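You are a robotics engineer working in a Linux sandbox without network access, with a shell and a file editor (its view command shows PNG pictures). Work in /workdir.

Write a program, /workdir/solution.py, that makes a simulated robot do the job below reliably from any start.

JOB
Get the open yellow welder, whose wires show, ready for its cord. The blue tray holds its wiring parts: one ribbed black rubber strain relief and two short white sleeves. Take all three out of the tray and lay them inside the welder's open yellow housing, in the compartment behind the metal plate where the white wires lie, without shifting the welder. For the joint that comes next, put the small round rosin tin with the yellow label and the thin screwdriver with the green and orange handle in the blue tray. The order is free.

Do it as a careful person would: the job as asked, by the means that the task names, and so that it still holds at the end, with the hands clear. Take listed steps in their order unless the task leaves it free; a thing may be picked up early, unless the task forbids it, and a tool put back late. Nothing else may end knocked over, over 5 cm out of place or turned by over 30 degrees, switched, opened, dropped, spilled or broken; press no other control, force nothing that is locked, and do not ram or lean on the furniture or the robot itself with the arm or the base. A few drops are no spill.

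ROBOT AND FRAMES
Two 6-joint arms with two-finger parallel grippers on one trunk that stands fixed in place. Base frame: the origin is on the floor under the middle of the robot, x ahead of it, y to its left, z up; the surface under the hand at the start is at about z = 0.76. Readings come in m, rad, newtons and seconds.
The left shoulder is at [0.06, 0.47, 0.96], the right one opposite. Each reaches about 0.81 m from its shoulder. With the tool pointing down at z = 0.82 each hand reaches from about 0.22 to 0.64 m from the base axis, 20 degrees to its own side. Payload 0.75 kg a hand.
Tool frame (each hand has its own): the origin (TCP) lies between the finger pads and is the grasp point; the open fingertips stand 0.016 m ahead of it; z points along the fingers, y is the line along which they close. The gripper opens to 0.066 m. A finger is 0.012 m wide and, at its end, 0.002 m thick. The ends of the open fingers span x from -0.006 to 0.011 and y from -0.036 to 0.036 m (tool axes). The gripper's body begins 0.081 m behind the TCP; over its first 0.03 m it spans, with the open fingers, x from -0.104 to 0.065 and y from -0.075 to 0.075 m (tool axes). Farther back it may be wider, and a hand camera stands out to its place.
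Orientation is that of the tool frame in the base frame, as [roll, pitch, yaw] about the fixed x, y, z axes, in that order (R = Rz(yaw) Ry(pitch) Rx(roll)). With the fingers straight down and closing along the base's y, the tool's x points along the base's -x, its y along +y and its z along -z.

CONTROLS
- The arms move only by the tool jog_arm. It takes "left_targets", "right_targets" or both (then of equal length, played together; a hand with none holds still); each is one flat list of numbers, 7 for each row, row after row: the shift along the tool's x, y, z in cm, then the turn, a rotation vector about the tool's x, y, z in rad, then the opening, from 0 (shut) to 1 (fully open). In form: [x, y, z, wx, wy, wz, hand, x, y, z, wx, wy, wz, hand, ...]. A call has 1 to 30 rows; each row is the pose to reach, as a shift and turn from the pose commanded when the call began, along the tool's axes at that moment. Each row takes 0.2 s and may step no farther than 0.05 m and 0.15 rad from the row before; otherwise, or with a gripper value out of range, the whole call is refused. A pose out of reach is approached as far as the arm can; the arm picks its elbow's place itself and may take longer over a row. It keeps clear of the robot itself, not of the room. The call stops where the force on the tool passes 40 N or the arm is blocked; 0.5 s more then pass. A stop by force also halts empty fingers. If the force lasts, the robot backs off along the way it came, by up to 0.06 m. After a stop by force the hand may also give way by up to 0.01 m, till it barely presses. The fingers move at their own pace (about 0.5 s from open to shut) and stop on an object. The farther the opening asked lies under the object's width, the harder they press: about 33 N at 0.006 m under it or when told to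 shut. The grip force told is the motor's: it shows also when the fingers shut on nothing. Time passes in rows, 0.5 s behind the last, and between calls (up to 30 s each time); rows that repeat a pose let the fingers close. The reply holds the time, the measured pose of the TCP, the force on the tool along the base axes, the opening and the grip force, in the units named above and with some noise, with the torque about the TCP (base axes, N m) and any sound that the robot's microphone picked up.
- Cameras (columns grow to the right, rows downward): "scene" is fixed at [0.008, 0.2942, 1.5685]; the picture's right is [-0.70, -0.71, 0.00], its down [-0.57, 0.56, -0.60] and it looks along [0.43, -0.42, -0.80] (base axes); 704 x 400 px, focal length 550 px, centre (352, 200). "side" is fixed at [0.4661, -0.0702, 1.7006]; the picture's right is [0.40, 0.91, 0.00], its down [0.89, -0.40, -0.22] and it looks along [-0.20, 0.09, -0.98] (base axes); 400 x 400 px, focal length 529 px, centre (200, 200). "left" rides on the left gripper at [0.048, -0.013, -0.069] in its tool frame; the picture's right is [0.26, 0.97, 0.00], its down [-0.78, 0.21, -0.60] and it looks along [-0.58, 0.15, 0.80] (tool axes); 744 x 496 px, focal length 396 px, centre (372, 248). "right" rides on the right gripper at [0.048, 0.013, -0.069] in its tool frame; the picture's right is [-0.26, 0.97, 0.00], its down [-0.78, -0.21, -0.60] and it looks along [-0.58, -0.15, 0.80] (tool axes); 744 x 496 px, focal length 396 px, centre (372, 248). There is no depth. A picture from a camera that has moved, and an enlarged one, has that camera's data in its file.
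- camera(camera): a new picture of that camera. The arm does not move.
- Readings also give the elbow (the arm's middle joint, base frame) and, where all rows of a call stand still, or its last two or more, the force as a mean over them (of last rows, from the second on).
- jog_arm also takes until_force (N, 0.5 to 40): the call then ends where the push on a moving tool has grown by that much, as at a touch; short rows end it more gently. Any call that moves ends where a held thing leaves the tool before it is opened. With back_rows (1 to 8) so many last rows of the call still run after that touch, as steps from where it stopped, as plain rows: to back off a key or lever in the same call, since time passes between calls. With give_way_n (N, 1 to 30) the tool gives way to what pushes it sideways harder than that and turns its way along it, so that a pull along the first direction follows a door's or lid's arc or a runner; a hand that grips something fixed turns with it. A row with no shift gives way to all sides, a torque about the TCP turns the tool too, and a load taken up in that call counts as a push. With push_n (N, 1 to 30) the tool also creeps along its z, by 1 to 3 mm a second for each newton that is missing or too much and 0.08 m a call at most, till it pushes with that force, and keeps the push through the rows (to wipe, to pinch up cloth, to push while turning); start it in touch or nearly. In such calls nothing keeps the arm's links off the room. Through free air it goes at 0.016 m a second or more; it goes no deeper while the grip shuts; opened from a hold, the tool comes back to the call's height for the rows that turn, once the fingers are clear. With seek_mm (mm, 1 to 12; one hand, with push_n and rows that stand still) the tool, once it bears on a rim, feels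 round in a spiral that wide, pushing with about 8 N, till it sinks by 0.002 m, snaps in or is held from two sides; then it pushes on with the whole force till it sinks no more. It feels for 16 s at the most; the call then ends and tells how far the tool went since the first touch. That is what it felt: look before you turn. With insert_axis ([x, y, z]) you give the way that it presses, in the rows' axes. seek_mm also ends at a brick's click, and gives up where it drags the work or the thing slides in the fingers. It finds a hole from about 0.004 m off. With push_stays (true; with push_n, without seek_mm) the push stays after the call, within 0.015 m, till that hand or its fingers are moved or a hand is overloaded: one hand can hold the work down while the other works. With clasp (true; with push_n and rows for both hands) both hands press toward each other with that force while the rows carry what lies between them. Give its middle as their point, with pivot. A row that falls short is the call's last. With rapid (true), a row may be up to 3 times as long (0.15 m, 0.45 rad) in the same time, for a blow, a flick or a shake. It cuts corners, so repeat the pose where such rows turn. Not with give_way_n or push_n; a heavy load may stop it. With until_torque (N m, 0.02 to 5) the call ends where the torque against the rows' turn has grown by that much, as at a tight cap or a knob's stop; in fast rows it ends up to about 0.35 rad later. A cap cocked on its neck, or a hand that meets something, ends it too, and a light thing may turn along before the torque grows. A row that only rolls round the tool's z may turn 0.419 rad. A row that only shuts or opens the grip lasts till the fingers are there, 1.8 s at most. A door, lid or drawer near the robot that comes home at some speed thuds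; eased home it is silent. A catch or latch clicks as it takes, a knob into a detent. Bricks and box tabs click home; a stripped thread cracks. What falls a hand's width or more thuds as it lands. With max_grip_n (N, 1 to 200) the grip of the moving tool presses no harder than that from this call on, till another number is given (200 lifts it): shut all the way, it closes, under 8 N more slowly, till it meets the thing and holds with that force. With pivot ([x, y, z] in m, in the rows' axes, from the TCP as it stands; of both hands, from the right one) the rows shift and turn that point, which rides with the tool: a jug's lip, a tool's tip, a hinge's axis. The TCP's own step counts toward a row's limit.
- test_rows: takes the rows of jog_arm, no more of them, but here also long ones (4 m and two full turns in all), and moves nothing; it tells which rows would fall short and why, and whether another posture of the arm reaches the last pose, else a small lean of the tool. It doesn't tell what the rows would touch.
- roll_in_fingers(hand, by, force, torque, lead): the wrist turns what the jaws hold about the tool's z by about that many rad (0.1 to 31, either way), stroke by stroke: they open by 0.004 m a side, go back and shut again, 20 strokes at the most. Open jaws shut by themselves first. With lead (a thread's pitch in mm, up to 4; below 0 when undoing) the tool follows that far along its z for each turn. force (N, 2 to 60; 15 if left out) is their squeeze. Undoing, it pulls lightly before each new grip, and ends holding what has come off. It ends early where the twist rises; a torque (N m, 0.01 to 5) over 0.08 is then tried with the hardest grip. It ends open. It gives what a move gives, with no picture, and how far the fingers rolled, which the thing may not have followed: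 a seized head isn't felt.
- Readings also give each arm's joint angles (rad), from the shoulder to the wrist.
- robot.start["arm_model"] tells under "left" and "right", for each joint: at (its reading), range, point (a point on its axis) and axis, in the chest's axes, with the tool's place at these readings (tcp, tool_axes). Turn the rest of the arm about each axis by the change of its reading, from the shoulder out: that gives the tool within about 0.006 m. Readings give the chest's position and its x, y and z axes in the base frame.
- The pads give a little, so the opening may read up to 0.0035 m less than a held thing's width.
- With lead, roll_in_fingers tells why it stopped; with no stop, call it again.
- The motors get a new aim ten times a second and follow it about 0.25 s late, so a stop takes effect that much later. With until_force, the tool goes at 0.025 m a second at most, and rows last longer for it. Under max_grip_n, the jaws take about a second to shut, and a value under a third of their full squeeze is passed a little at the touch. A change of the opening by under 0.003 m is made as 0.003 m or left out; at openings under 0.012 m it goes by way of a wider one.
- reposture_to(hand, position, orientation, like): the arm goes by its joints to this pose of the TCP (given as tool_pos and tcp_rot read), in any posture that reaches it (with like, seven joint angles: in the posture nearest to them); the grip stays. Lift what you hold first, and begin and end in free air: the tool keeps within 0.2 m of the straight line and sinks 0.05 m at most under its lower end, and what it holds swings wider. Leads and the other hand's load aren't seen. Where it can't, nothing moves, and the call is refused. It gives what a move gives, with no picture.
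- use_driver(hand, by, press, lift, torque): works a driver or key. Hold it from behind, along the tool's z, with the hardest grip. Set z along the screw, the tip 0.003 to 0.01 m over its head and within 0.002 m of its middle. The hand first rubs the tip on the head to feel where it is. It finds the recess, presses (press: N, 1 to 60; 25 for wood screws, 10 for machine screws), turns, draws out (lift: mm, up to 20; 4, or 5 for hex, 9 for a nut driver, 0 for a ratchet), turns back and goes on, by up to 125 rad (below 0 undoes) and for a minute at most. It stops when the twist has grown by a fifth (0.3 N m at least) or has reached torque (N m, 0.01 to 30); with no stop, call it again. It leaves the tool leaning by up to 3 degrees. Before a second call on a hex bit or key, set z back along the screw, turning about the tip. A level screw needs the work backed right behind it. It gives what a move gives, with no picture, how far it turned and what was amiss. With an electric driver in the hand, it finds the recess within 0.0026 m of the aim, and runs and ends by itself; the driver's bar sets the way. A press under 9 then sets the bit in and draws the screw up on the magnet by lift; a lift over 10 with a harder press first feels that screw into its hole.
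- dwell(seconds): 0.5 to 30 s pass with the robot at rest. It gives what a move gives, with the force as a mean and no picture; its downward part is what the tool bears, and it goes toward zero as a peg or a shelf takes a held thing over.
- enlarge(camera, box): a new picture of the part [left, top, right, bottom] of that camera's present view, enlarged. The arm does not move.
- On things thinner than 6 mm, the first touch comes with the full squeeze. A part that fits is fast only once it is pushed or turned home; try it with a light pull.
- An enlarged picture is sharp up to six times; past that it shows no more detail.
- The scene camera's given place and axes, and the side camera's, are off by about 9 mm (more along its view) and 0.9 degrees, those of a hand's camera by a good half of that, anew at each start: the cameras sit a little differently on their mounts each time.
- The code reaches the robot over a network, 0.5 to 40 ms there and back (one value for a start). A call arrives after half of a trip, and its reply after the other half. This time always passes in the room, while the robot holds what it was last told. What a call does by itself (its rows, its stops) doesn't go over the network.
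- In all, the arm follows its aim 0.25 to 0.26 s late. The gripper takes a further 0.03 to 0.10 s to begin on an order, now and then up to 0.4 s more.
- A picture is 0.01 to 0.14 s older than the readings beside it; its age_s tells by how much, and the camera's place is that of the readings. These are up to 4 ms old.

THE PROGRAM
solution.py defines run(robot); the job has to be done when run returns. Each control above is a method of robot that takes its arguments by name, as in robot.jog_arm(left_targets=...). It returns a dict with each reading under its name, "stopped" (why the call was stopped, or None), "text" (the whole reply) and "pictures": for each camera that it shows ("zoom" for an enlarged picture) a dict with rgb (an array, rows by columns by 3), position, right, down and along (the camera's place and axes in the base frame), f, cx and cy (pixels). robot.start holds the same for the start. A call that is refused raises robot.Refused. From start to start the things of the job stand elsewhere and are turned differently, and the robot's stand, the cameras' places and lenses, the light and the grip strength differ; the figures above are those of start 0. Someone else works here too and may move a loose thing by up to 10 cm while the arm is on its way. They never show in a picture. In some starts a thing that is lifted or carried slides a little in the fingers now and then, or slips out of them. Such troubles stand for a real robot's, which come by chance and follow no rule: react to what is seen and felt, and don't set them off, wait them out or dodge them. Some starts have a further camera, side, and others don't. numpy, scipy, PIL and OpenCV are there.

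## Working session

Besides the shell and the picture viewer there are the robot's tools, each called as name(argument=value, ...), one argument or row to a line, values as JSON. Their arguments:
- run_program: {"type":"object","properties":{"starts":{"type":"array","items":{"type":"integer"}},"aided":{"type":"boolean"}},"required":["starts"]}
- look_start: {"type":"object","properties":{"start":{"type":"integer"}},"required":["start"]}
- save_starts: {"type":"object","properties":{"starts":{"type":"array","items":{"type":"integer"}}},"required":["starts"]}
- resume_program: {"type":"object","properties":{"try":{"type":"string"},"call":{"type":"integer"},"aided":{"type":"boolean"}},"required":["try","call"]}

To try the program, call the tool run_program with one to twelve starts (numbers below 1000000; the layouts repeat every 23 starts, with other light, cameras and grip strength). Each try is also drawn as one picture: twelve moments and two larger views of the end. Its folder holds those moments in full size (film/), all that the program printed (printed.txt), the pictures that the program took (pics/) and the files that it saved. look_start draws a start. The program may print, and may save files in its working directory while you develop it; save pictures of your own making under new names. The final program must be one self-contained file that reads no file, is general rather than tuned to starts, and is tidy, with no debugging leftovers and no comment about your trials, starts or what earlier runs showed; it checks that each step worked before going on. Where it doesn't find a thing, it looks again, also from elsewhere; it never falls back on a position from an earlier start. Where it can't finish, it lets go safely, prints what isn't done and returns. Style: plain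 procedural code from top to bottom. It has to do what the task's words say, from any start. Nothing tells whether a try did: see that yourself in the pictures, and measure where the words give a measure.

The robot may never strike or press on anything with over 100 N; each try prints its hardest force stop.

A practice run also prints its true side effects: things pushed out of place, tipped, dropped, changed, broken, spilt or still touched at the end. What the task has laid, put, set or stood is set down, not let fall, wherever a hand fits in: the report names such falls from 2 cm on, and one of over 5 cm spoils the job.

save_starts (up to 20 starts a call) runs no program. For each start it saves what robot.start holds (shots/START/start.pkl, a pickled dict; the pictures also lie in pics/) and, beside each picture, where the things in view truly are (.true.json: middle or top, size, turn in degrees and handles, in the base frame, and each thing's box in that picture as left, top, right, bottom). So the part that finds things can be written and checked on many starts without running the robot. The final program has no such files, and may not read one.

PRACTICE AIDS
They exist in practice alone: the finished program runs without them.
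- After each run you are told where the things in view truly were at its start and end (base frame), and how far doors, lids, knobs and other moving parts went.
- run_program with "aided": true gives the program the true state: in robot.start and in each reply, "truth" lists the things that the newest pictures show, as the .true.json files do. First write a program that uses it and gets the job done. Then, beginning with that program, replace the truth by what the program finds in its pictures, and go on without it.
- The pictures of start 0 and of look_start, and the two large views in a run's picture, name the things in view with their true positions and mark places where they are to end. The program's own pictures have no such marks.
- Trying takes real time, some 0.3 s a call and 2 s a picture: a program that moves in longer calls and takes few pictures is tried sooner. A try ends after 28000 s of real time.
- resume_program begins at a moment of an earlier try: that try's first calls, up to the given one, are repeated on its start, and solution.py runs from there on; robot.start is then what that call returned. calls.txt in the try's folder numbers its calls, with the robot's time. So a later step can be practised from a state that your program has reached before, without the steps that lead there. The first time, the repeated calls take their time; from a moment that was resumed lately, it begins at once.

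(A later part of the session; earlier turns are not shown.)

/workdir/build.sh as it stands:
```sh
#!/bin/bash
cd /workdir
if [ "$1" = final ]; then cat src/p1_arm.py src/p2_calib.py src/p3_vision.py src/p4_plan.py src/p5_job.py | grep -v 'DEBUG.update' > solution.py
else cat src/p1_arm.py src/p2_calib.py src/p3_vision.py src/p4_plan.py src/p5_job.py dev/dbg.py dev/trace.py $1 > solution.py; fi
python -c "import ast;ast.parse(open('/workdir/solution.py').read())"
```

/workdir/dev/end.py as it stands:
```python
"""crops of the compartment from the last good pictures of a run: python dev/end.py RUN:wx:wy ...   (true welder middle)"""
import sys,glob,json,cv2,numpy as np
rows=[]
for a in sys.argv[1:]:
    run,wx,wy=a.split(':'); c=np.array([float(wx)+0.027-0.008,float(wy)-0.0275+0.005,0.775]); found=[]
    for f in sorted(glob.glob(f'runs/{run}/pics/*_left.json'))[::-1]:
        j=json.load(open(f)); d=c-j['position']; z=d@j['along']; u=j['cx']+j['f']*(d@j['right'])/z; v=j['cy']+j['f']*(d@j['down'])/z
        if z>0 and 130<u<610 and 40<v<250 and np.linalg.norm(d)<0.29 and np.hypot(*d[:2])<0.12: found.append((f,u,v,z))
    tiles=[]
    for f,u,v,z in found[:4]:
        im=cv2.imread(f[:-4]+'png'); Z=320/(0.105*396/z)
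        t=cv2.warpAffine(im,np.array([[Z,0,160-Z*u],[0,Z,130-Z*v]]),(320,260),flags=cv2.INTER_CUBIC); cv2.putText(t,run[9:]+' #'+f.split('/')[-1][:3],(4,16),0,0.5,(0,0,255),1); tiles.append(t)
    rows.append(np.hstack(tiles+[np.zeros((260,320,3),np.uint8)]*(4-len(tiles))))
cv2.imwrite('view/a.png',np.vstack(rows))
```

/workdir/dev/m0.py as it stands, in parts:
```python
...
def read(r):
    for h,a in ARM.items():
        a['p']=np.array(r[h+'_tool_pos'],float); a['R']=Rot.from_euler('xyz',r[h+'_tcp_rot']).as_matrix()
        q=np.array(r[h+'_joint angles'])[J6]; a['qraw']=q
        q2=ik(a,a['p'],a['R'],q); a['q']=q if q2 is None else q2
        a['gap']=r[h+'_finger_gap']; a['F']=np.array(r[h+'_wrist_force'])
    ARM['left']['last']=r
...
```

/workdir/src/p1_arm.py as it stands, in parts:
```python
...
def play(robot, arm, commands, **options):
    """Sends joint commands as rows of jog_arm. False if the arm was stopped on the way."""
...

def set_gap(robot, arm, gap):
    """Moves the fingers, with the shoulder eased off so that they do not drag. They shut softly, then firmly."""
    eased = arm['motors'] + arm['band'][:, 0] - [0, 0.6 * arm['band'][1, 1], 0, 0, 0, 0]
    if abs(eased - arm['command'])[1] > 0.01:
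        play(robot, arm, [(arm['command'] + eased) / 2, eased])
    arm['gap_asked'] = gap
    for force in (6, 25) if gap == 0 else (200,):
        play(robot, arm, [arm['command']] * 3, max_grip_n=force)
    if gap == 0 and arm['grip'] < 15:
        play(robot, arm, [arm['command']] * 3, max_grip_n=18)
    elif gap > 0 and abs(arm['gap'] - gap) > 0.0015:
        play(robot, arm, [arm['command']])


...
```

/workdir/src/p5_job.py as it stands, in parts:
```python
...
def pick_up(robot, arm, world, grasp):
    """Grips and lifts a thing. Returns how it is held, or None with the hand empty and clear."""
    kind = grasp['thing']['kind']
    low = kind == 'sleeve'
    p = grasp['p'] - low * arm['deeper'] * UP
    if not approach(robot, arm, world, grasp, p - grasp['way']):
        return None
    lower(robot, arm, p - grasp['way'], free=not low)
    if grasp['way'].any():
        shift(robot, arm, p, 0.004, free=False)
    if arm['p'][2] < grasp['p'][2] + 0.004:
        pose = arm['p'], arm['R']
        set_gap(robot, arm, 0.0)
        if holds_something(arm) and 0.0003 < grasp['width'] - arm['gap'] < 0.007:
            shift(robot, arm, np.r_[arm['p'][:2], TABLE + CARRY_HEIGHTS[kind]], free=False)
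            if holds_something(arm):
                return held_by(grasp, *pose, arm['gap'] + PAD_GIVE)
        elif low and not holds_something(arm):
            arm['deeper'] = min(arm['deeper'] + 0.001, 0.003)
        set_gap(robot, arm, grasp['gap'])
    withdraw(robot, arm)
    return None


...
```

run_program(
  starts=[138,133,140,135,136,141],
  aided=true,
)

```text
start 138: the program ran to its end; ended at 543 s after 335 calls; force stops 0; side effects: none; picture: runs/048_start138/film.png
truly, at the start (base frame, m): spare strain relief middle [0.37, -0.02, 0.772], turned -90.0 degrees; open welder middle [0.473, 0.063, 0.786], turned -90.0 degrees; insulating sleeve middle [0.37, 0.01, 0.766], turned 0.0 degrees; insulating sleeve middle [0.37, 0.035, 0.766], turned 0.0 degrees; rosin tin middle [0.39, 0.14, 0.77], turned -90.0 degrees; parts tray middle [0.365, 0.009, 0.772], turned -90.0 degrees; small screwdriver middle [0.437, -0.19, 0.766], turned -82.0 degrees; rosin tin lid middle [0.39, 0.14, 0.779], turned -90.0 degrees; short screw middle [0.635, 0.11, 0.762], turned 20.0 degrees; housing cover middle [0.698, 0.144, 0.808], turned -86.0 degrees; closed welder middle [0.694, 0.218, 0.786], turned -86.0 degrees; short screw middle [0.66, 0.39, 0.762], turned 160.0 degrees; heater plate middle [0.647, -0.209, 0.771], turned -92.0 degrees
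truly, at the end (base frame, m): spare strain relief middle [0.361, -0.015, 0.771], turned -99.0 degrees; open welder middle [0.473, 0.063, 0.786], turned -90.0 degrees; insulating sleeve middle [0.372, 0.023, 0.766], turned 4.0 degrees; insulating sleeve middle [0.371, 0.064, 0.766], turned 19.0 degrees; rosin tin middle [0.39, 0.14, 0.77], turned -90.0 degrees; parts tray middle [0.362, 0.021, 0.772], turned -90.0 degrees; small screwdriver middle [0.437, -0.19, 0.766], turned -82.0 degrees; rosin tin lid middle [0.39, 0.14, 0.779], turned -90.0 degrees; heater plate middle [0.647, -0.209, 0.771], turned -92.0 degrees
truly, parts that move: pliers handle turns from 0 (shut) to 28 (open) degrees: 0 at the start, 0 to 0 on the way, 0 at the end
[x] fast cost 2 deeper 0.5 tray [0.0, 6.0] err [-1.7, 1.9, -0.1] yaw -1 gap 0.0031 grip 27.2
[g] weak 11.9 0.0036
[x] soft cost 7 deeper 0.5 tray [-1.0, 4.0] err [-2.5, 2.8, -0.3] yaw 1 gap 0.0034 grip 16.9
[x] soft cost 3 deeper 0.5 tray [1.0, 0.0] err [-1.5, 2.4, 0.1] yaw 1 gap 0.0031 grip 27.2
[x] fast cost 3 deeper 0.5 tray [0.0, -1.0] err [-2.2, 2.5, 0.1] yaw 0 gap 0.0031 grip 27.0
[x] fast cost 3 deeper 0.5 tray [0.0, -1.0] err [-2.8, 2.6, -0.0] yaw -0 gap 0.0031 grip 27.4
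[x] soft cost 3 deeper 0.5 tray [-4.0, 5.0] err [-3.0, 2.2, 0.6] yaw 1 gap 0.0031 grip 26.9
[g] weak 9.1 0.0036
[x] soft cost 5 deeper 0.5 tray [0.0, 1.0] err [-2.4, 2.1, 0.2] yaw 1 gap 0.0034 grip 16.3
[x] fast cost 3 deeper 0.5 tray [0.0, 0.0] err [-1.9, 2.0, -0.9] yaw 1 gap 0.0031 grip 27.3

start 133: the program ran to its end; ended at 523 s after 319 calls; force stops 0; side effects: none; picture: runs/048_start133/film.png
truly, at the start (base frame, m): spare strain relief middle [0.42, 0.03, 0.772], turned -90.0 degrees; open welder middle [0.522, 0.114, 0.786], turned -90.0 degrees; insulating sleeve middle [0.42, 0.06, 0.766], turned 0.0 degrees; insulating sleeve middle [0.42, 0.085, 0.766], turned 0.0 degrees; rosin tin middle [0.44, 0.19, 0.77], turned -90.0 degrees; parts tray middle [0.415, 0.059, 0.772], turned -90.0 degrees; small screwdriver middle [0.468, -0.208, 0.766], turned 16.0 degrees; rosin tin lid middle [0.44, 0.19, 0.779], turned -90.0 degrees
truly, at the end (base frame, m): spare strain relief middle [0.39, 0.036, 0.771], turned -89.0 degrees; open welder middle [0.522, 0.114, 0.786], turned -90.0 degrees; insulating sleeve middle [0.422, 0.061, 0.766], turned 3.0 degrees; insulating sleeve middle [0.423, 0.089, 0.766], turned 4.0 degrees; rosin tin middle [0.44, 0.19, 0.77], turned -90.0 degrees; parts tray middle [0.415, 0.066, 0.772], turned -90.0 degrees; small screwdriver middle [0.468, -0.208, 0.766], turned 16.0 degrees; rosin tin lid middle [0.44, 0.19, 0.779], turned -90.0 degrees; short screw middle [0.68, -0.405, 0.762], turned -70.0 degrees
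truly, parts that move: pliers handle turns from 0 (shut) to 28 (open) degrees: 0 at the start, 0 to 0 on the way, 0 at the end
[x] fast cost 2 deeper 0.5 tray [0.0, -1.0] err [1.4, -3.2, 0.0] yaw -1 gap 0.003 grip 32.1
[x] soft cost 2 deeper 0.5 tray [0.0, 0.0] err [1.5, -3.7, -0.1] yaw -0 gap 0.0032 grip 31.4
[x] soft cost 2 deeper 0.5 tray [0.0, 0.0] err [1.6, -3.9, 0.1] yaw -1 gap 0.0032 grip 32.3
[x] fast cost 2 deeper 0.5 tray [0.0, -1.0] err [0.9, -3.0, -0.7] yaw 1 gap 0.0032 grip 32.1
[x] fast cost 2 deeper 0.5 tray [0.0, 0.0] err [1.0, -3.2, -0.5] yaw 0 gap 0.0032 grip 32.5
[x] soft cost 2 deeper 1.5 tray [0.0, 0.0] MISS
[x] soft cost 2 deeper 1.5 tray [0.0, 6.0] err [2.2, -3.1, -0.3] yaw -0 gap 0.0032 grip 31.8
[x] fast cost 2 deeper 1.5 tray [0.0, 3.0] err [0.5, -3.5, -0.2] yaw -1 gap 0.0032 grip 31.8

start 140: the program ran to its end; ended at 514 s after 327 calls; force stops 0; side effects: none; picture: runs/048_start140/film.png
truly, at the start (base frame, m): spare strain relief middle [0.32, 0.03, 0.772], turned -90.0 degrees; open welder middle [0.422, 0.114, 0.786], turned -90.0 degrees; insulating sleeve middle [0.32, 0.06, 0.766], turned 0.0 degrees; insulating sleeve middle [0.32, 0.085, 0.766], turned 0.0 degrees; rosin tin middle [0.34, 0.19, 0.77], turned -90.0 degrees; parts tray middle [0.315, 0.059, 0.772], turned -90.0 degrees; small screwdriver middle [0.448, -0.192, 0.766], turned 28.0 degrees; rosin tin lid middle [0.34, 0.19, 0.779], turned -90.0 degrees; heater plate middle [0.597, -0.159, 0.771], turned -92.0 degrees; short screw middle [0.585, 0.16, 0.762], turned 20.0 degrees; housing cover middle [0.648, 0.194, 0.808], turned -86.0 degrees; closed welder middle [0.644, 0.268, 0.786], turned -86.0 degrees; heater plate middle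 [0.666, -0.176, 0.771], turned -90.0 degrees; short screw middle [0.61, 0.44, 0.762], turned 160.0 degrees
truly, at the end (base frame, m): spare strain relief middle [0.317, 0.026, 0.771], turned -117.0 degrees; open welder middle [0.422, 0.114, 0.786], turned -90.0 degrees; insulating sleeve middle [0.321, 0.054, 0.766], turned 44.0 degrees; insulating sleeve middle [0.322, 0.095, 0.766], turned 4.0 degrees; rosin tin middle [0.34, 0.19, 0.77], turned -90.0 degrees; parts tray middle [0.314, 0.063, 0.772], turned -89.0 degrees; small screwdriver middle [0.448, -0.192, 0.766], turned 28.0 degrees; rosin tin lid middle [0.34, 0.19, 0.779], turned -90.0 degrees; short screw middle [0.58, -0.405, 0.762], turned -70.0 degrees; heater plate middle [0.597, -0.159, 0.771], turned -92.0 degrees; long-nose pliers middle [0.664, -0.366, 0.766], turned -35.0 degrees; housing cover middle [0.648, 0.194, 0.808], turned -86.0 degrees; closed welder middle [0.644, 0.268, 0.786], turned -86.0 degrees; pliers handle middle [0.66, -0.33, 0.766], turned to 0.0 degrees (shut 0.0, open 28.0)
truly, parts that move: pliers handle turns from 0 (shut) to 28 (open) degrees: 0 at the start, 0 to 0 on the way, 0 at the end
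[x] fast cost 2 deeper 0.5 tray [0.0, -6.0] err [1.9, 0.4, 0.1] yaw 2 gap 0.0032 grip 26.5
[x] soft cost 3 deeper 0.5 tray [1.0, 4.0] err [-0.5, 0.7, 0.9] yaw 0 gap 0.0031 grip 33.1
[x] soft cost 2 deeper 0.5 tray [0.0, 1.0] err [0.6, 0.3, -0.1] yaw 0 gap 0.0031 grip 33.6
[x] fast cost 5 deeper 0.5 tray [0.0, 2.0] err [-1.5, -0.4, 1.3] yaw -0 gap 0.0029 grip 32.8
[x] fast cost 2 deeper 0.5 tray [0.0, 0.0] err [0.5, 0.4, 0.2] yaw 0 gap 0.0029 grip 33.3
[x] soft cost 4 deeper 0.5 tray [0.0, 2.0] err [-0.9, -1.1, -0.2] yaw 2 gap 0.0031 grip 33.0
[x] soft cost 2 deeper 0.5 tray [0.0, 0.0] err [0.0, 0.9, 0.2] yaw -1 gap 0.0031 grip 33.4
[x] fast cost 5 deeper 0.5 tray [-2.0, 2.0] err [-0.3, 0.2, -0.2] yaw 1 gap 0.0031 grip 33.1

start 135: the program ran to its end; ended at 529 s after 336 calls; force stops 0; side effects: none; picture: runs/048_start135/film.png
truly, at the start (base frame, m): spare strain relief middle [0.32, 0.03, 0.772], turned -90.0 degrees; open welder middle [0.422, 0.114, 0.786], turned -90.0 degrees; insulating sleeve middle [0.32, 0.06, 0.766], turned 0.0 degrees; insulating sleeve middle [0.32, 0.085, 0.766], turned 0.0 degrees; rosin tin middle [0.34, 0.19, 0.77], turned -90.0 degrees; parts tray middle [0.315, 0.059, 0.772], turned -90.0 degrees; small screwdriver middle [0.44, -0.131, 0.766], turned 132.0 degrees; rosin tin lid middle [0.34, 0.19, 0.779], turned -90.0 degrees; short screw middle [0.585, 0.16, 0.762], turned 20.0 degrees; heater plate middle [0.597, -0.159, 0.771], turned -92.0 degrees; housing cover middle [0.648, 0.194, 0.808], turned -86.0 degrees; closed welder middle [0.644, 0.268, 0.786], turned -86.0 degrees; heater plate middle [0.666, -0.176, 0.771], turned -90.0 degrees; short screw middle [0.61, 0.44, 0.762],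 turned 160.0 degrees
truly, at the end (base frame, m): spare strain relief middle [0.317, 0.033, 0.771], turned -90.0 degrees; open welder middle [0.423, 0.114, 0.786], turned -90.0 degrees; insulating sleeve middle [0.318, 0.069, 0.766], turned 0.0 degrees; insulating sleeve middle [0.322, 0.084, 0.766], turned 9.0 degrees; rosin tin middle [0.34, 0.19, 0.77], turned -90.0 degrees; parts tray middle [0.316, 0.064, 0.772], turned -89.0 degrees; small screwdriver middle [0.44, -0.131, 0.766], turned 132.0 degrees; rosin tin lid middle [0.34, 0.19, 0.779], turned -90.0 degrees; short screw middle [0.58, -0.405, 0.762], turned -70.0 degrees; housing cover middle [0.648, 0.194, 0.808], turned -86.0 degrees; heater plate middle [0.597, -0.159, 0.771], turned -92.0 degrees; long-nose pliers middle [0.664, -0.366, 0.766], turned -35.0 degrees; closed welder middle [0.644, 0.268, 0.786], turned -86.0 degrees; pliers handle middle [0.66, -0.33, 0.766], turned to 0.0 degrees (shut 0.0, open 28.0)
truly, parts that move: pliers handle turns from 0 (shut) to 28 (open) degrees: 0 at the start, 0 to 0 on the way, 0 at the end
[x] fast cost 2 deeper 0.5 tray [1.0, 2.0] err [2.4, 0.1, -0.1] yaw 2 gap 0.003 grip 33.5
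[x] soft cost 3 deeper 0.5 tray [0.0, 1.0] err [1.4, -0.7, 0.3] yaw 1 gap 0.003 grip 32.6
[x] soft cost 2 deeper 0.5 tray [0.0, 0.0] err [1.2, -0.6, 0.0] yaw 1 gap 0.003 grip 32.7
[x] fast cost 3 deeper 0.5 tray [0.0, 0.0] err [-0.9, -0.8, 0.4] yaw 0 gap 0.0033 grip 25.2
[x] fast cost 2 deeper 0.5 tray [1.0, -1.0] err [1.7, -0.5, -0.6] yaw 1 gap 0.003 grip 32.6
[x] soft cost 3 deeper 0.5 tray [0.0, 1.0] err [1.2, -0.6, 0.3] yaw 0 gap 0.003 grip 33.3
[x] soft cost 2 deeper 0.5 tray [-2.0, 4.0] err [1.7, -0.1, -1.0] yaw 1 gap 0.003 grip 33.2
[x] fast cost 3 deeper 0.5 tray [0.0, -1.0] err [-0.2, -0.3, -1.6] yaw 1 gap 0.003 grip 32.9

start 136: the program ran to its end; ended at 516 s after 335 calls; force stops 0; side effects: none; picture: runs/048_start136/film.png
truly, at the start (base frame, m): spare strain relief middle [0.37, -0.02, 0.772], turned -90.0 degrees; open welder middle [0.473, 0.063, 0.786], turned -90.0 degrees; insulating sleeve middle [0.37, 0.01, 0.766], turned 0.0 degrees; insulating sleeve middle [0.37, 0.035, 0.766], turned 0.0 degrees; rosin tin middle [0.39, 0.14, 0.77], turned -90.0 degrees; parts tray middle [0.365, 0.009, 0.772], turned -90.0 degrees; small screwdriver middle [0.462, -0.224, 0.766], turned -125.0 degrees; rosin tin lid middle [0.39, 0.14, 0.779], turned -90.0 degrees; heater plate middle [0.647, -0.209, 0.771], turned -92.0 degrees; short screw middle [0.635, 0.11, 0.762], turned 20.0 degrees; housing cover middle [0.698, 0.144, 0.808], turned -86.0 degrees
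truly, at the end (base frame, m): spare strain relief middle [0.365, -0.027, 0.771], turned -139.0 degrees; open welder middle [0.473, 0.063, 0.786], turned -90.0 degrees; insulating sleeve middle [0.373, -0.003, 0.766], turned 58.0 degrees; rosin tin middle [0.39, 0.14, 0.77], turned -90.0 degrees; parts tray middle [0.361, 0.015, 0.772], turned -88.0 degrees; small screwdriver middle [0.462, -0.224, 0.766], turned -125.0 degrees; rosin tin lid middle [0.39, 0.14, 0.779], turned -90.0 degrees; heater plate middle [0.647, -0.209, 0.771], turned -92.0 degrees
[x] fast cost 2 deeper 0.5 tray [0.0, -2.0] err [-0.2, -0.6, -0.2] yaw -1 gap 0.0031 grip 28.4
[x] soft cost 8 deeper 0.5 tray [-1.0, 4.0] err [-4.8, -2.3, 0.7] yaw -0 gap 0.0031 grip 32.8
[x] soft cost 2 deeper 0.5 tray [0.0, 0.0] err [-0.1, -1.3, -0.8] yaw -1 gap 0.0031 grip 33.1
[x] fast cost 12 deeper 0.5 tray [0.0, -1.0] err [-0.3, -1.5, -1.3] yaw 1 gap 0.0031 grip 32.9
[x] fast cost 2 deeper 0.5 tray [0.0, 3.0] err [-0.1, -1.0, -0.2] yaw 0 gap 0.0031 grip 33.4
[x] soft cost 5 deeper 0.5 tray [-4.0, 4.0] err [-1.8, -1.9, 0.5] yaw 1 gap 0.0031 grip 33.1
[x] soft cost 2 deeper 0.5 tray [0.0, -1.0] err [-0.0, -1.0, -0.5] yaw -0 gap 0.0031 grip 33.3
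[x] fast cost 8 deeper 0.5 tray [1.0, -1.0] err [0.3, -0.4, -0.3] yaw 2 gap 0.0031 grip 28.8

start 141: the program ran to its end; ended at 549 s after 342 calls; force stops 0; side effects: none; picture: runs/048_start141/film.png
truly, at the start (base frame, m): spare strain relief middle [0.37, -0.02, 0.772], turned -90.0 degrees; open welder middle [0.472, 0.064, 0.786], turned -90.0 degrees; insulating sleeve middle [0.37, 0.01, 0.766], turned 0.0 degrees; insulating sleeve middle [0.37, 0.035, 0.766], turned 0.0 degrees; rosin tin middle [0.39, 0.14, 0.77], turned -90.0 degrees; parts tray middle [0.365, 0.009, 0.772], turned -90.0 degrees; small screwdriver middle [0.437, -0.217, 0.766], turned -153.0 degrees; rosin tin lid middle [0.39, 0.14, 0.779], turned -90.0 degrees; short screw middle [0.635, 0.11, 0.762], turned 20.0 degrees; housing cover middle [0.698, 0.144, 0.808], turned -86.0 degrees; heater plate middle [0.647, -0.209, 0.771], turned -92.0 degrees
truly, at the end (base frame, m): spare strain relief middle [0.376, -0.018, 0.771], turned -102.0 degrees; open welder middle [0.473, 0.063, 0.786], turned -90.0 degrees; insulating sleeve middle [0.374, 0.015, 0.766], turned -11.0 degrees; insulating sleeve middle [0.376, 0.029, 0.766], turned 5.0 degrees; rosin tin middle [0.39, 0.14, 0.77], turned -90.0 degrees; parts tray middle [0.368, 0.015, 0.772], turned -90.0 degrees; small screwdriver middle [0.437, -0.217, 0.766], turned -153.0 degrees; rosin tin lid middle [0.39, 0.14, 0.779], turned -90.0 degrees; heater plate middle [0.647, -0.209, 0.771], turned -92.0 degrees
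truly, parts that move: pliers handle turns from 0 (shut) to 28 (open) degrees: 0 at the start, 0 to 0 on the way, 0 at the end
[x] fast cost 2 deeper 0.5 tray [0.0, -1.0] err [1.7, -4.8, -1.6] yaw -2 gap 0.0032 grip 32.9
[x] soft cost 6 deeper 0.5 tray [1.0, 3.0] err [2.2, -5.6, -0.2] yaw 0 gap 0.0032 grip 33.1
[x] soft cost 2 deeper 0.5 tray [1.0, -2.0] err [0.8, -5.2, -1.8] yaw 1 gap 0.0029 grip 33.0
[x] fast cost 2 deeper 0.5 tray [0.0, 0.0] err [0.2, -5.3, -2.1] yaw -2 gap 0.0029 grip 30.9
[x] fast cost 2 deeper 0.5 tray [1.0, 1.0] err [1.1, -5.0, -0.6] yaw -3 gap 0.0032 grip 32.8
[x] soft cost 2 deeper 0.5 tray [-1.0, 1.0] err [-0.2, -5.1, -0.4] yaw -1 gap 0.0032 grip 33.0
[x] soft cost 2 deeper 0.5 tray [0.0, 5.0] err [1.1, -5.0, 0.7] yaw -1 gap 0.0029 grip 33.3
[x] fast cost 6 deeper 0.5 tray [1.0, 0.0] err [0.9, -5.5, -0.8] yaw -2 gap 0.0032 grip 26.4
```

```bash
cd /workdir && python - <<'E'
s=open('src/p1_arm.py').read()
s=s.replace('''def set_gap(robot, arm, gap):
    """Moves the fingers, with the shoulder eased off so that they do not drag. They shut softly, then firmly."""''',
'''def set_gap(robot, arm, gap, softly=False):
    """Moves the fingers, with the shoulder eased off so that they do not drag. A soft grip also ends firm."""''')
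s=s.replace('''    for force in (6, 25) if gap == 0 else (200,):
        play(robot, arm, [arm['command']] * 3, max_grip_n=force)
''','''    if softly:
        play(robot, arm, [arm['command']] * 3, max_grip_n=6)
    play(robot, arm, [arm['command']] * 3, max_grip_n=25 if gap == 0 else 200)
''')
open('src/p1_arm.py','w').write(s)
s=open('src/p5_job.py').read()
s=s.replace('''        set_gap(robot, arm, 0.0)
''','''        # Fingertips that shut slowly on the floor beside a thin part can walk the tray away.
        set_gap(robot, arm, 0.0, softly=grasp['width'] > 0.006)
''')
open('src/p5_job.py','w').write(s)
E
./build.sh final && diff solution.py solution_v8_final.py; awk 'length>120' solution.py; grep -nE 'DEBUG|truth|open\(' solution.py; cp solution.py solution_v9_final.py; rm -rf src_v9; cp -r src src_v9
```

```text
274,275c274,275
< def set_gap(robot, arm, gap, softly=False):
<     """Moves the fingers, with the shoulder eased off so that they do not drag. A soft grip also ends firm."""
---
> def set_gap(robot, arm, gap):
>     """Moves the fingers, with the shoulder eased off so that they do not drag. They shut softly, then firmly."""
280,282c280,281
<     if softly:
<         play(robot, arm, [arm['command']] * 3, max_grip_n=6)
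<     play(robot, arm, [arm['command']] * 3, max_grip_n=25 if gap == 0 else 200)
---
>     for force in (6, 25) if gap == 0 else (200,):
>         play(robot, arm, [arm['command']] * 3, max_grip_n=force)
1370,1371c1369
<         # Fingertips that shut slowly on the floor beside a thin part can walk the tray away.
<         set_gap(robot, arm, 0.0, softly=grasp['width'] > 0.006)
---
>         set_gap(robot, arm, 0.0)
```

run_program(
  starts=[150,151,152,153,154,155,156,157,158,159,160,161],
)

```text
start 150: the simulator could not run this start; take another

start 151: the simulator could not run this start; take another

start 152: the program ran to its end; ended at 550 s after 252 calls; force stops 0; side effects: none; picture: runs/049_start152/film.png
truly, at the start (base frame, m): spare strain relief middle [0.37, -0.02, 0.772], turned -90.0 degrees; open welder middle [0.513, 0.076, 0.786], turned -90.0 degrees; insulating sleeve middle [0.37, 0.01, 0.766], turned 0.0 degrees; insulating sleeve middle [0.37, 0.035, 0.766], turned 0.0 degrees; rosin tin middle [0.39, 0.14, 0.77], turned -90.0 degrees; parts tray middle [0.365, 0.009, 0.772], turned -90.0 degrees; small screwdriver middle [0.522, -0.285, 0.766], turned -65.0 degrees; rosin tin lid middle [0.39, 0.14, 0.779], turned -90.0 degrees; short screw middle [0.635, 0.11, 0.762], turned 20.0 degrees; heater plate middle [0.647, -0.209, 0.771], turned -92.0 degrees; housing cover middle [0.698, 0.144, 0.808], turned -86.0 degrees
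truly, at the end (base frame, m): spare strain relief middle [0.529, 0.052, 0.776], turned 0.0 degrees; open welder middle [0.512, 0.076, 0.786], turned -90.0 degrees; rosin tin middle [0.36, 0.037, 0.774], turned -95.0 degrees; parts tray middle [0.366, 0.019, 0.772], turned -91.0 degrees; small screwdriver middle [0.396, 0.032, 0.78], turned 78.0 degrees; rosin tin lid middle [0.36, 0.037, 0.783], turned -95.0 degrees; heater plate middle [0.647, -0.209, 0.771], turned -92.0 degrees; short screw middle [0.66, 0.39, 0.762], turned 160.0 degrees
truly, parts that move: pliers handle turns from 0 (shut) to 28 (open) degrees: 0 at the start, 0 to 0 on the way, 0 at the end
Done.

start 153: the simulator could not run this start; take another

start 154: the simulator could not run this start; take another

start 155: the simulator could not run this start; take another

start 156: the program ran to its end; ended at 708 s after 319 calls; force stops 0; side effects: none; picture: runs/049_start156/film.png
truly, at the start (base frame, m): spare strain relief middle [0.42, 0.03, 0.772], turned -90.0 degrees; open welder middle [0.523, 0.113, 0.786], turned -90.0 degrees; insulating sleeve middle [0.42, 0.06, 0.766], turned 0.0 degrees; insulating sleeve middle [0.42, 0.085, 0.766], turned 0.0 degrees; rosin tin middle [0.44, 0.19, 0.77], turned -90.0 degrees; parts tray middle [0.415, 0.059, 0.772], turned -90.0 degrees; small screwdriver middle [0.468, -0.208, 0.766], turned 16.0 degrees; rosin tin lid middle [0.44, 0.19, 0.779], turned -90.0 degrees; short screw middle [0.685, 0.16, 0.762], turned 20.0 degrees; housing cover middle [0.748, 0.194, 0.808], turned -86.0 degrees; heater plate middle [0.697, -0.159, 0.771], turned -92.0 degrees
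truly, at the end (base frame, m): spare strain relief middle [0.54, 0.084, 0.777], turned 0.0 degrees; open welder middle [0.523, 0.113, 0.786], turned -90.0 degrees; rosin tin middle [0.406, 0.079, 0.774], turned 69.0 degrees; parts tray middle [0.415, 0.061, 0.772], turned -90.0 degrees; small screwdriver middle [0.443, 0.075, 0.78], turned 84.0 degrees; rosin tin lid middle [0.406, 0.079, 0.783], turned 69.0 degrees
truly, parts that move: pliers handle turns from 0 (shut) to 28 (open) degrees: 0 at the start, 0 to 0 on the way, 0 at the end
Done.

start 157: the simulator could not run this start; take another

start 158: the program ran to its end; ended at 556 s after 256 calls; force stops 0; side effects: none; picture: runs/049_start158/film.png
truly, at the start (base frame, m): spare strain relief middle [0.32, 0.03, 0.772], turned -90.0 degrees; open welder middle [0.423, 0.113, 0.786], turned -90.0 degrees; insulating sleeve middle [0.32, 0.06, 0.766], turned 0.0 degrees; insulating sleeve middle [0.32, 0.085, 0.766], turned 0.0 degrees; rosin tin middle [0.34, 0.19, 0.77], turned -90.0 degrees; parts tray middle [0.315, 0.059, 0.772], turned -90.0 degrees; small screwdriver middle [0.44, -0.131, 0.766], turned 132.0 degrees; rosin tin lid middle [0.34, 0.19, 0.779], turned -90.0 degrees; short screw middle [0.585, 0.16, 0.762], turned 20.0 degrees; housing cover middle [0.648, 0.194, 0.808], turned -86.0 degrees; closed welder middle [0.644, 0.268, 0.786], turned -86.0 degrees; short screw middle [0.61, 0.44, 0.762], turned 160.0 degrees; heater plate middle [0.597, -0.159, 0.771], turned -92.0 degrees
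truly, at the end (base frame, m): spare strain relief middle [0.439, 0.097, 0.775], turned -5.0 degrees; open welder middle [0.423, 0.113, 0.786], turned -90.0 degrees; insulating sleeve middle [0.439, 0.084, 0.772], turned 171.0 degrees; insulating sleeve middle [0.44, 0.088, 0.771], turned -9.0 degrees; rosin tin middle [0.309, 0.074, 0.774], turned -111.0 degrees; parts tray middle [0.316, 0.057, 0.772], turned -90.0 degrees; small screwdriver middle [0.346, 0.075, 0.781], turned 79.0 degrees; rosin tin lid middle [0.309, 0.074, 0.783], turned -111.0 degrees; short screw middle [0.61, 0.44, 0.762], turned 160.0 degrees; housing cover middle [0.648, 0.194, 0.808], turned -86.0 degrees; long-nose pliers middle [0.664, -0.367, 0.766], turned -35.0 degrees; heater plate middle [0.597, -0.159, 0.771], turned -92.0 degrees; closed welder middle [0.644, 0.268, 0.786], turned -86.0 degrees; pliers handle middle [0.66, -0.33, 0.766], turned to 0.0 degrees (shut 0.0, open 28.0)
truly, parts that move: pliers handle turns from 0 (shut) to 28 (open) degrees: 0 at the start, 0 to 0 on the way, 0 at the end
Done.

start 159: the simulator could not run this start; take another

start 160: the simulator could not run this start; take another

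start 161: the simulator could not run this start; take another
```

```bash
cd /workdir; df -h /workdir /tmp; free -g; du -sh runs; ls runs | grep 049; python dev/end.py 049_start152:0.512:0.076 049_start156:0.523:0.113 049_start158:0.423:0.113
```

```text
Filesystem      Size  Used Avail Use% Mounted on
/dev/vda        252G  3.5G   78G   5% /
/dev/vda        252G  3.5G   78G   5% /
               total        used        free      shared  buff/cache   available
Mem:               3           0           3           0           0           3
Swap:              0           0           0
1.9G	runs
049_start150
049_start151
049_start152
049_start153
049_start154
049_start155
049_start156
049_start157
049_start158
049_start159
049_start160
049_start161
```

View /workdir/view/a.png

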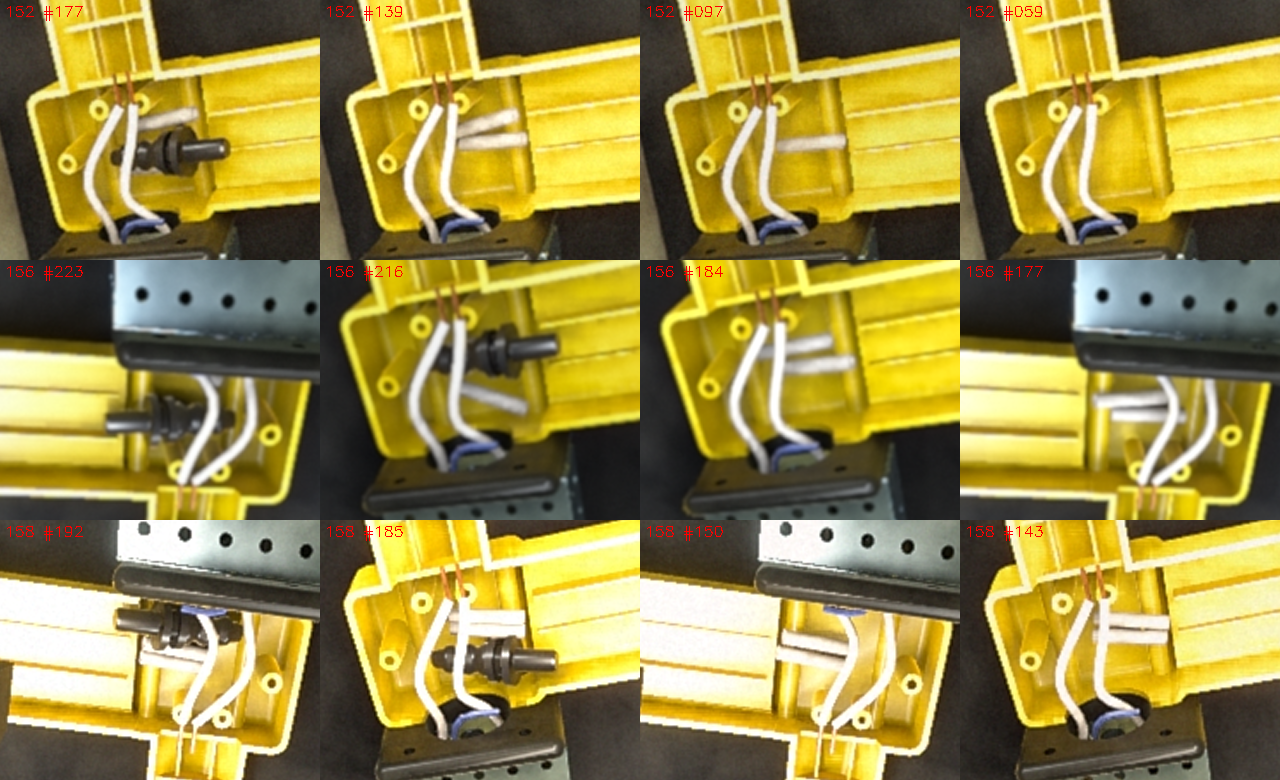

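```bash
cd /workdir && for s in 150 151 152 153 154 155 157 159 160 161; do echo "== $s: $(ls runs/049_start$s | tr '\n' ' ') pics $(ls runs/049_start$s/pics 2>/dev/null | wc -l) last $(ls runs/049_start$s/pics 2>/dev/null | tail -1) $(tail -1 runs/049_start$s/calls.txt 2>/dev/null) $(cat runs/049_start$s/printed.txt 2>/dev/null | tail -2)"; done; dmesg 2>/dev/null | tail -30 | cut -c1-220; nproc; uptime
```

```text
== 150: pics printed.txt solution.py  pics 40 last 047_right.png  
== 151: pics printed.txt solution.py  pics 40 last 047_right.png  
== 152: calls.txt film film.png pics printed.txt solution.py  pics 118 last 295_left.png 252 550.1 s jog_arm Done.
== 153: pics printed.txt solution.py  pics 40 last 047_right.png  
== 154: pics printed.txt solution.py  pics 40 last 047_right.png  
== 155: pics printed.txt solution.py  pics 40 last 047_right.png  
== 157: pics printed.txt solution.py  pics 40 last 047_right.png  
== 159: pics printed.txt solution.py  pics 40 last 047_right.png  
== 160: pics printed.txt solution.py  pics 40 last 047_right.png  
== 161: pics printed.txt solution.py  pics 40 last 047_right.png  
2
 07:09:58 up  1:05,  0 users,  load average: 0.29, 3.41, 8.45
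```

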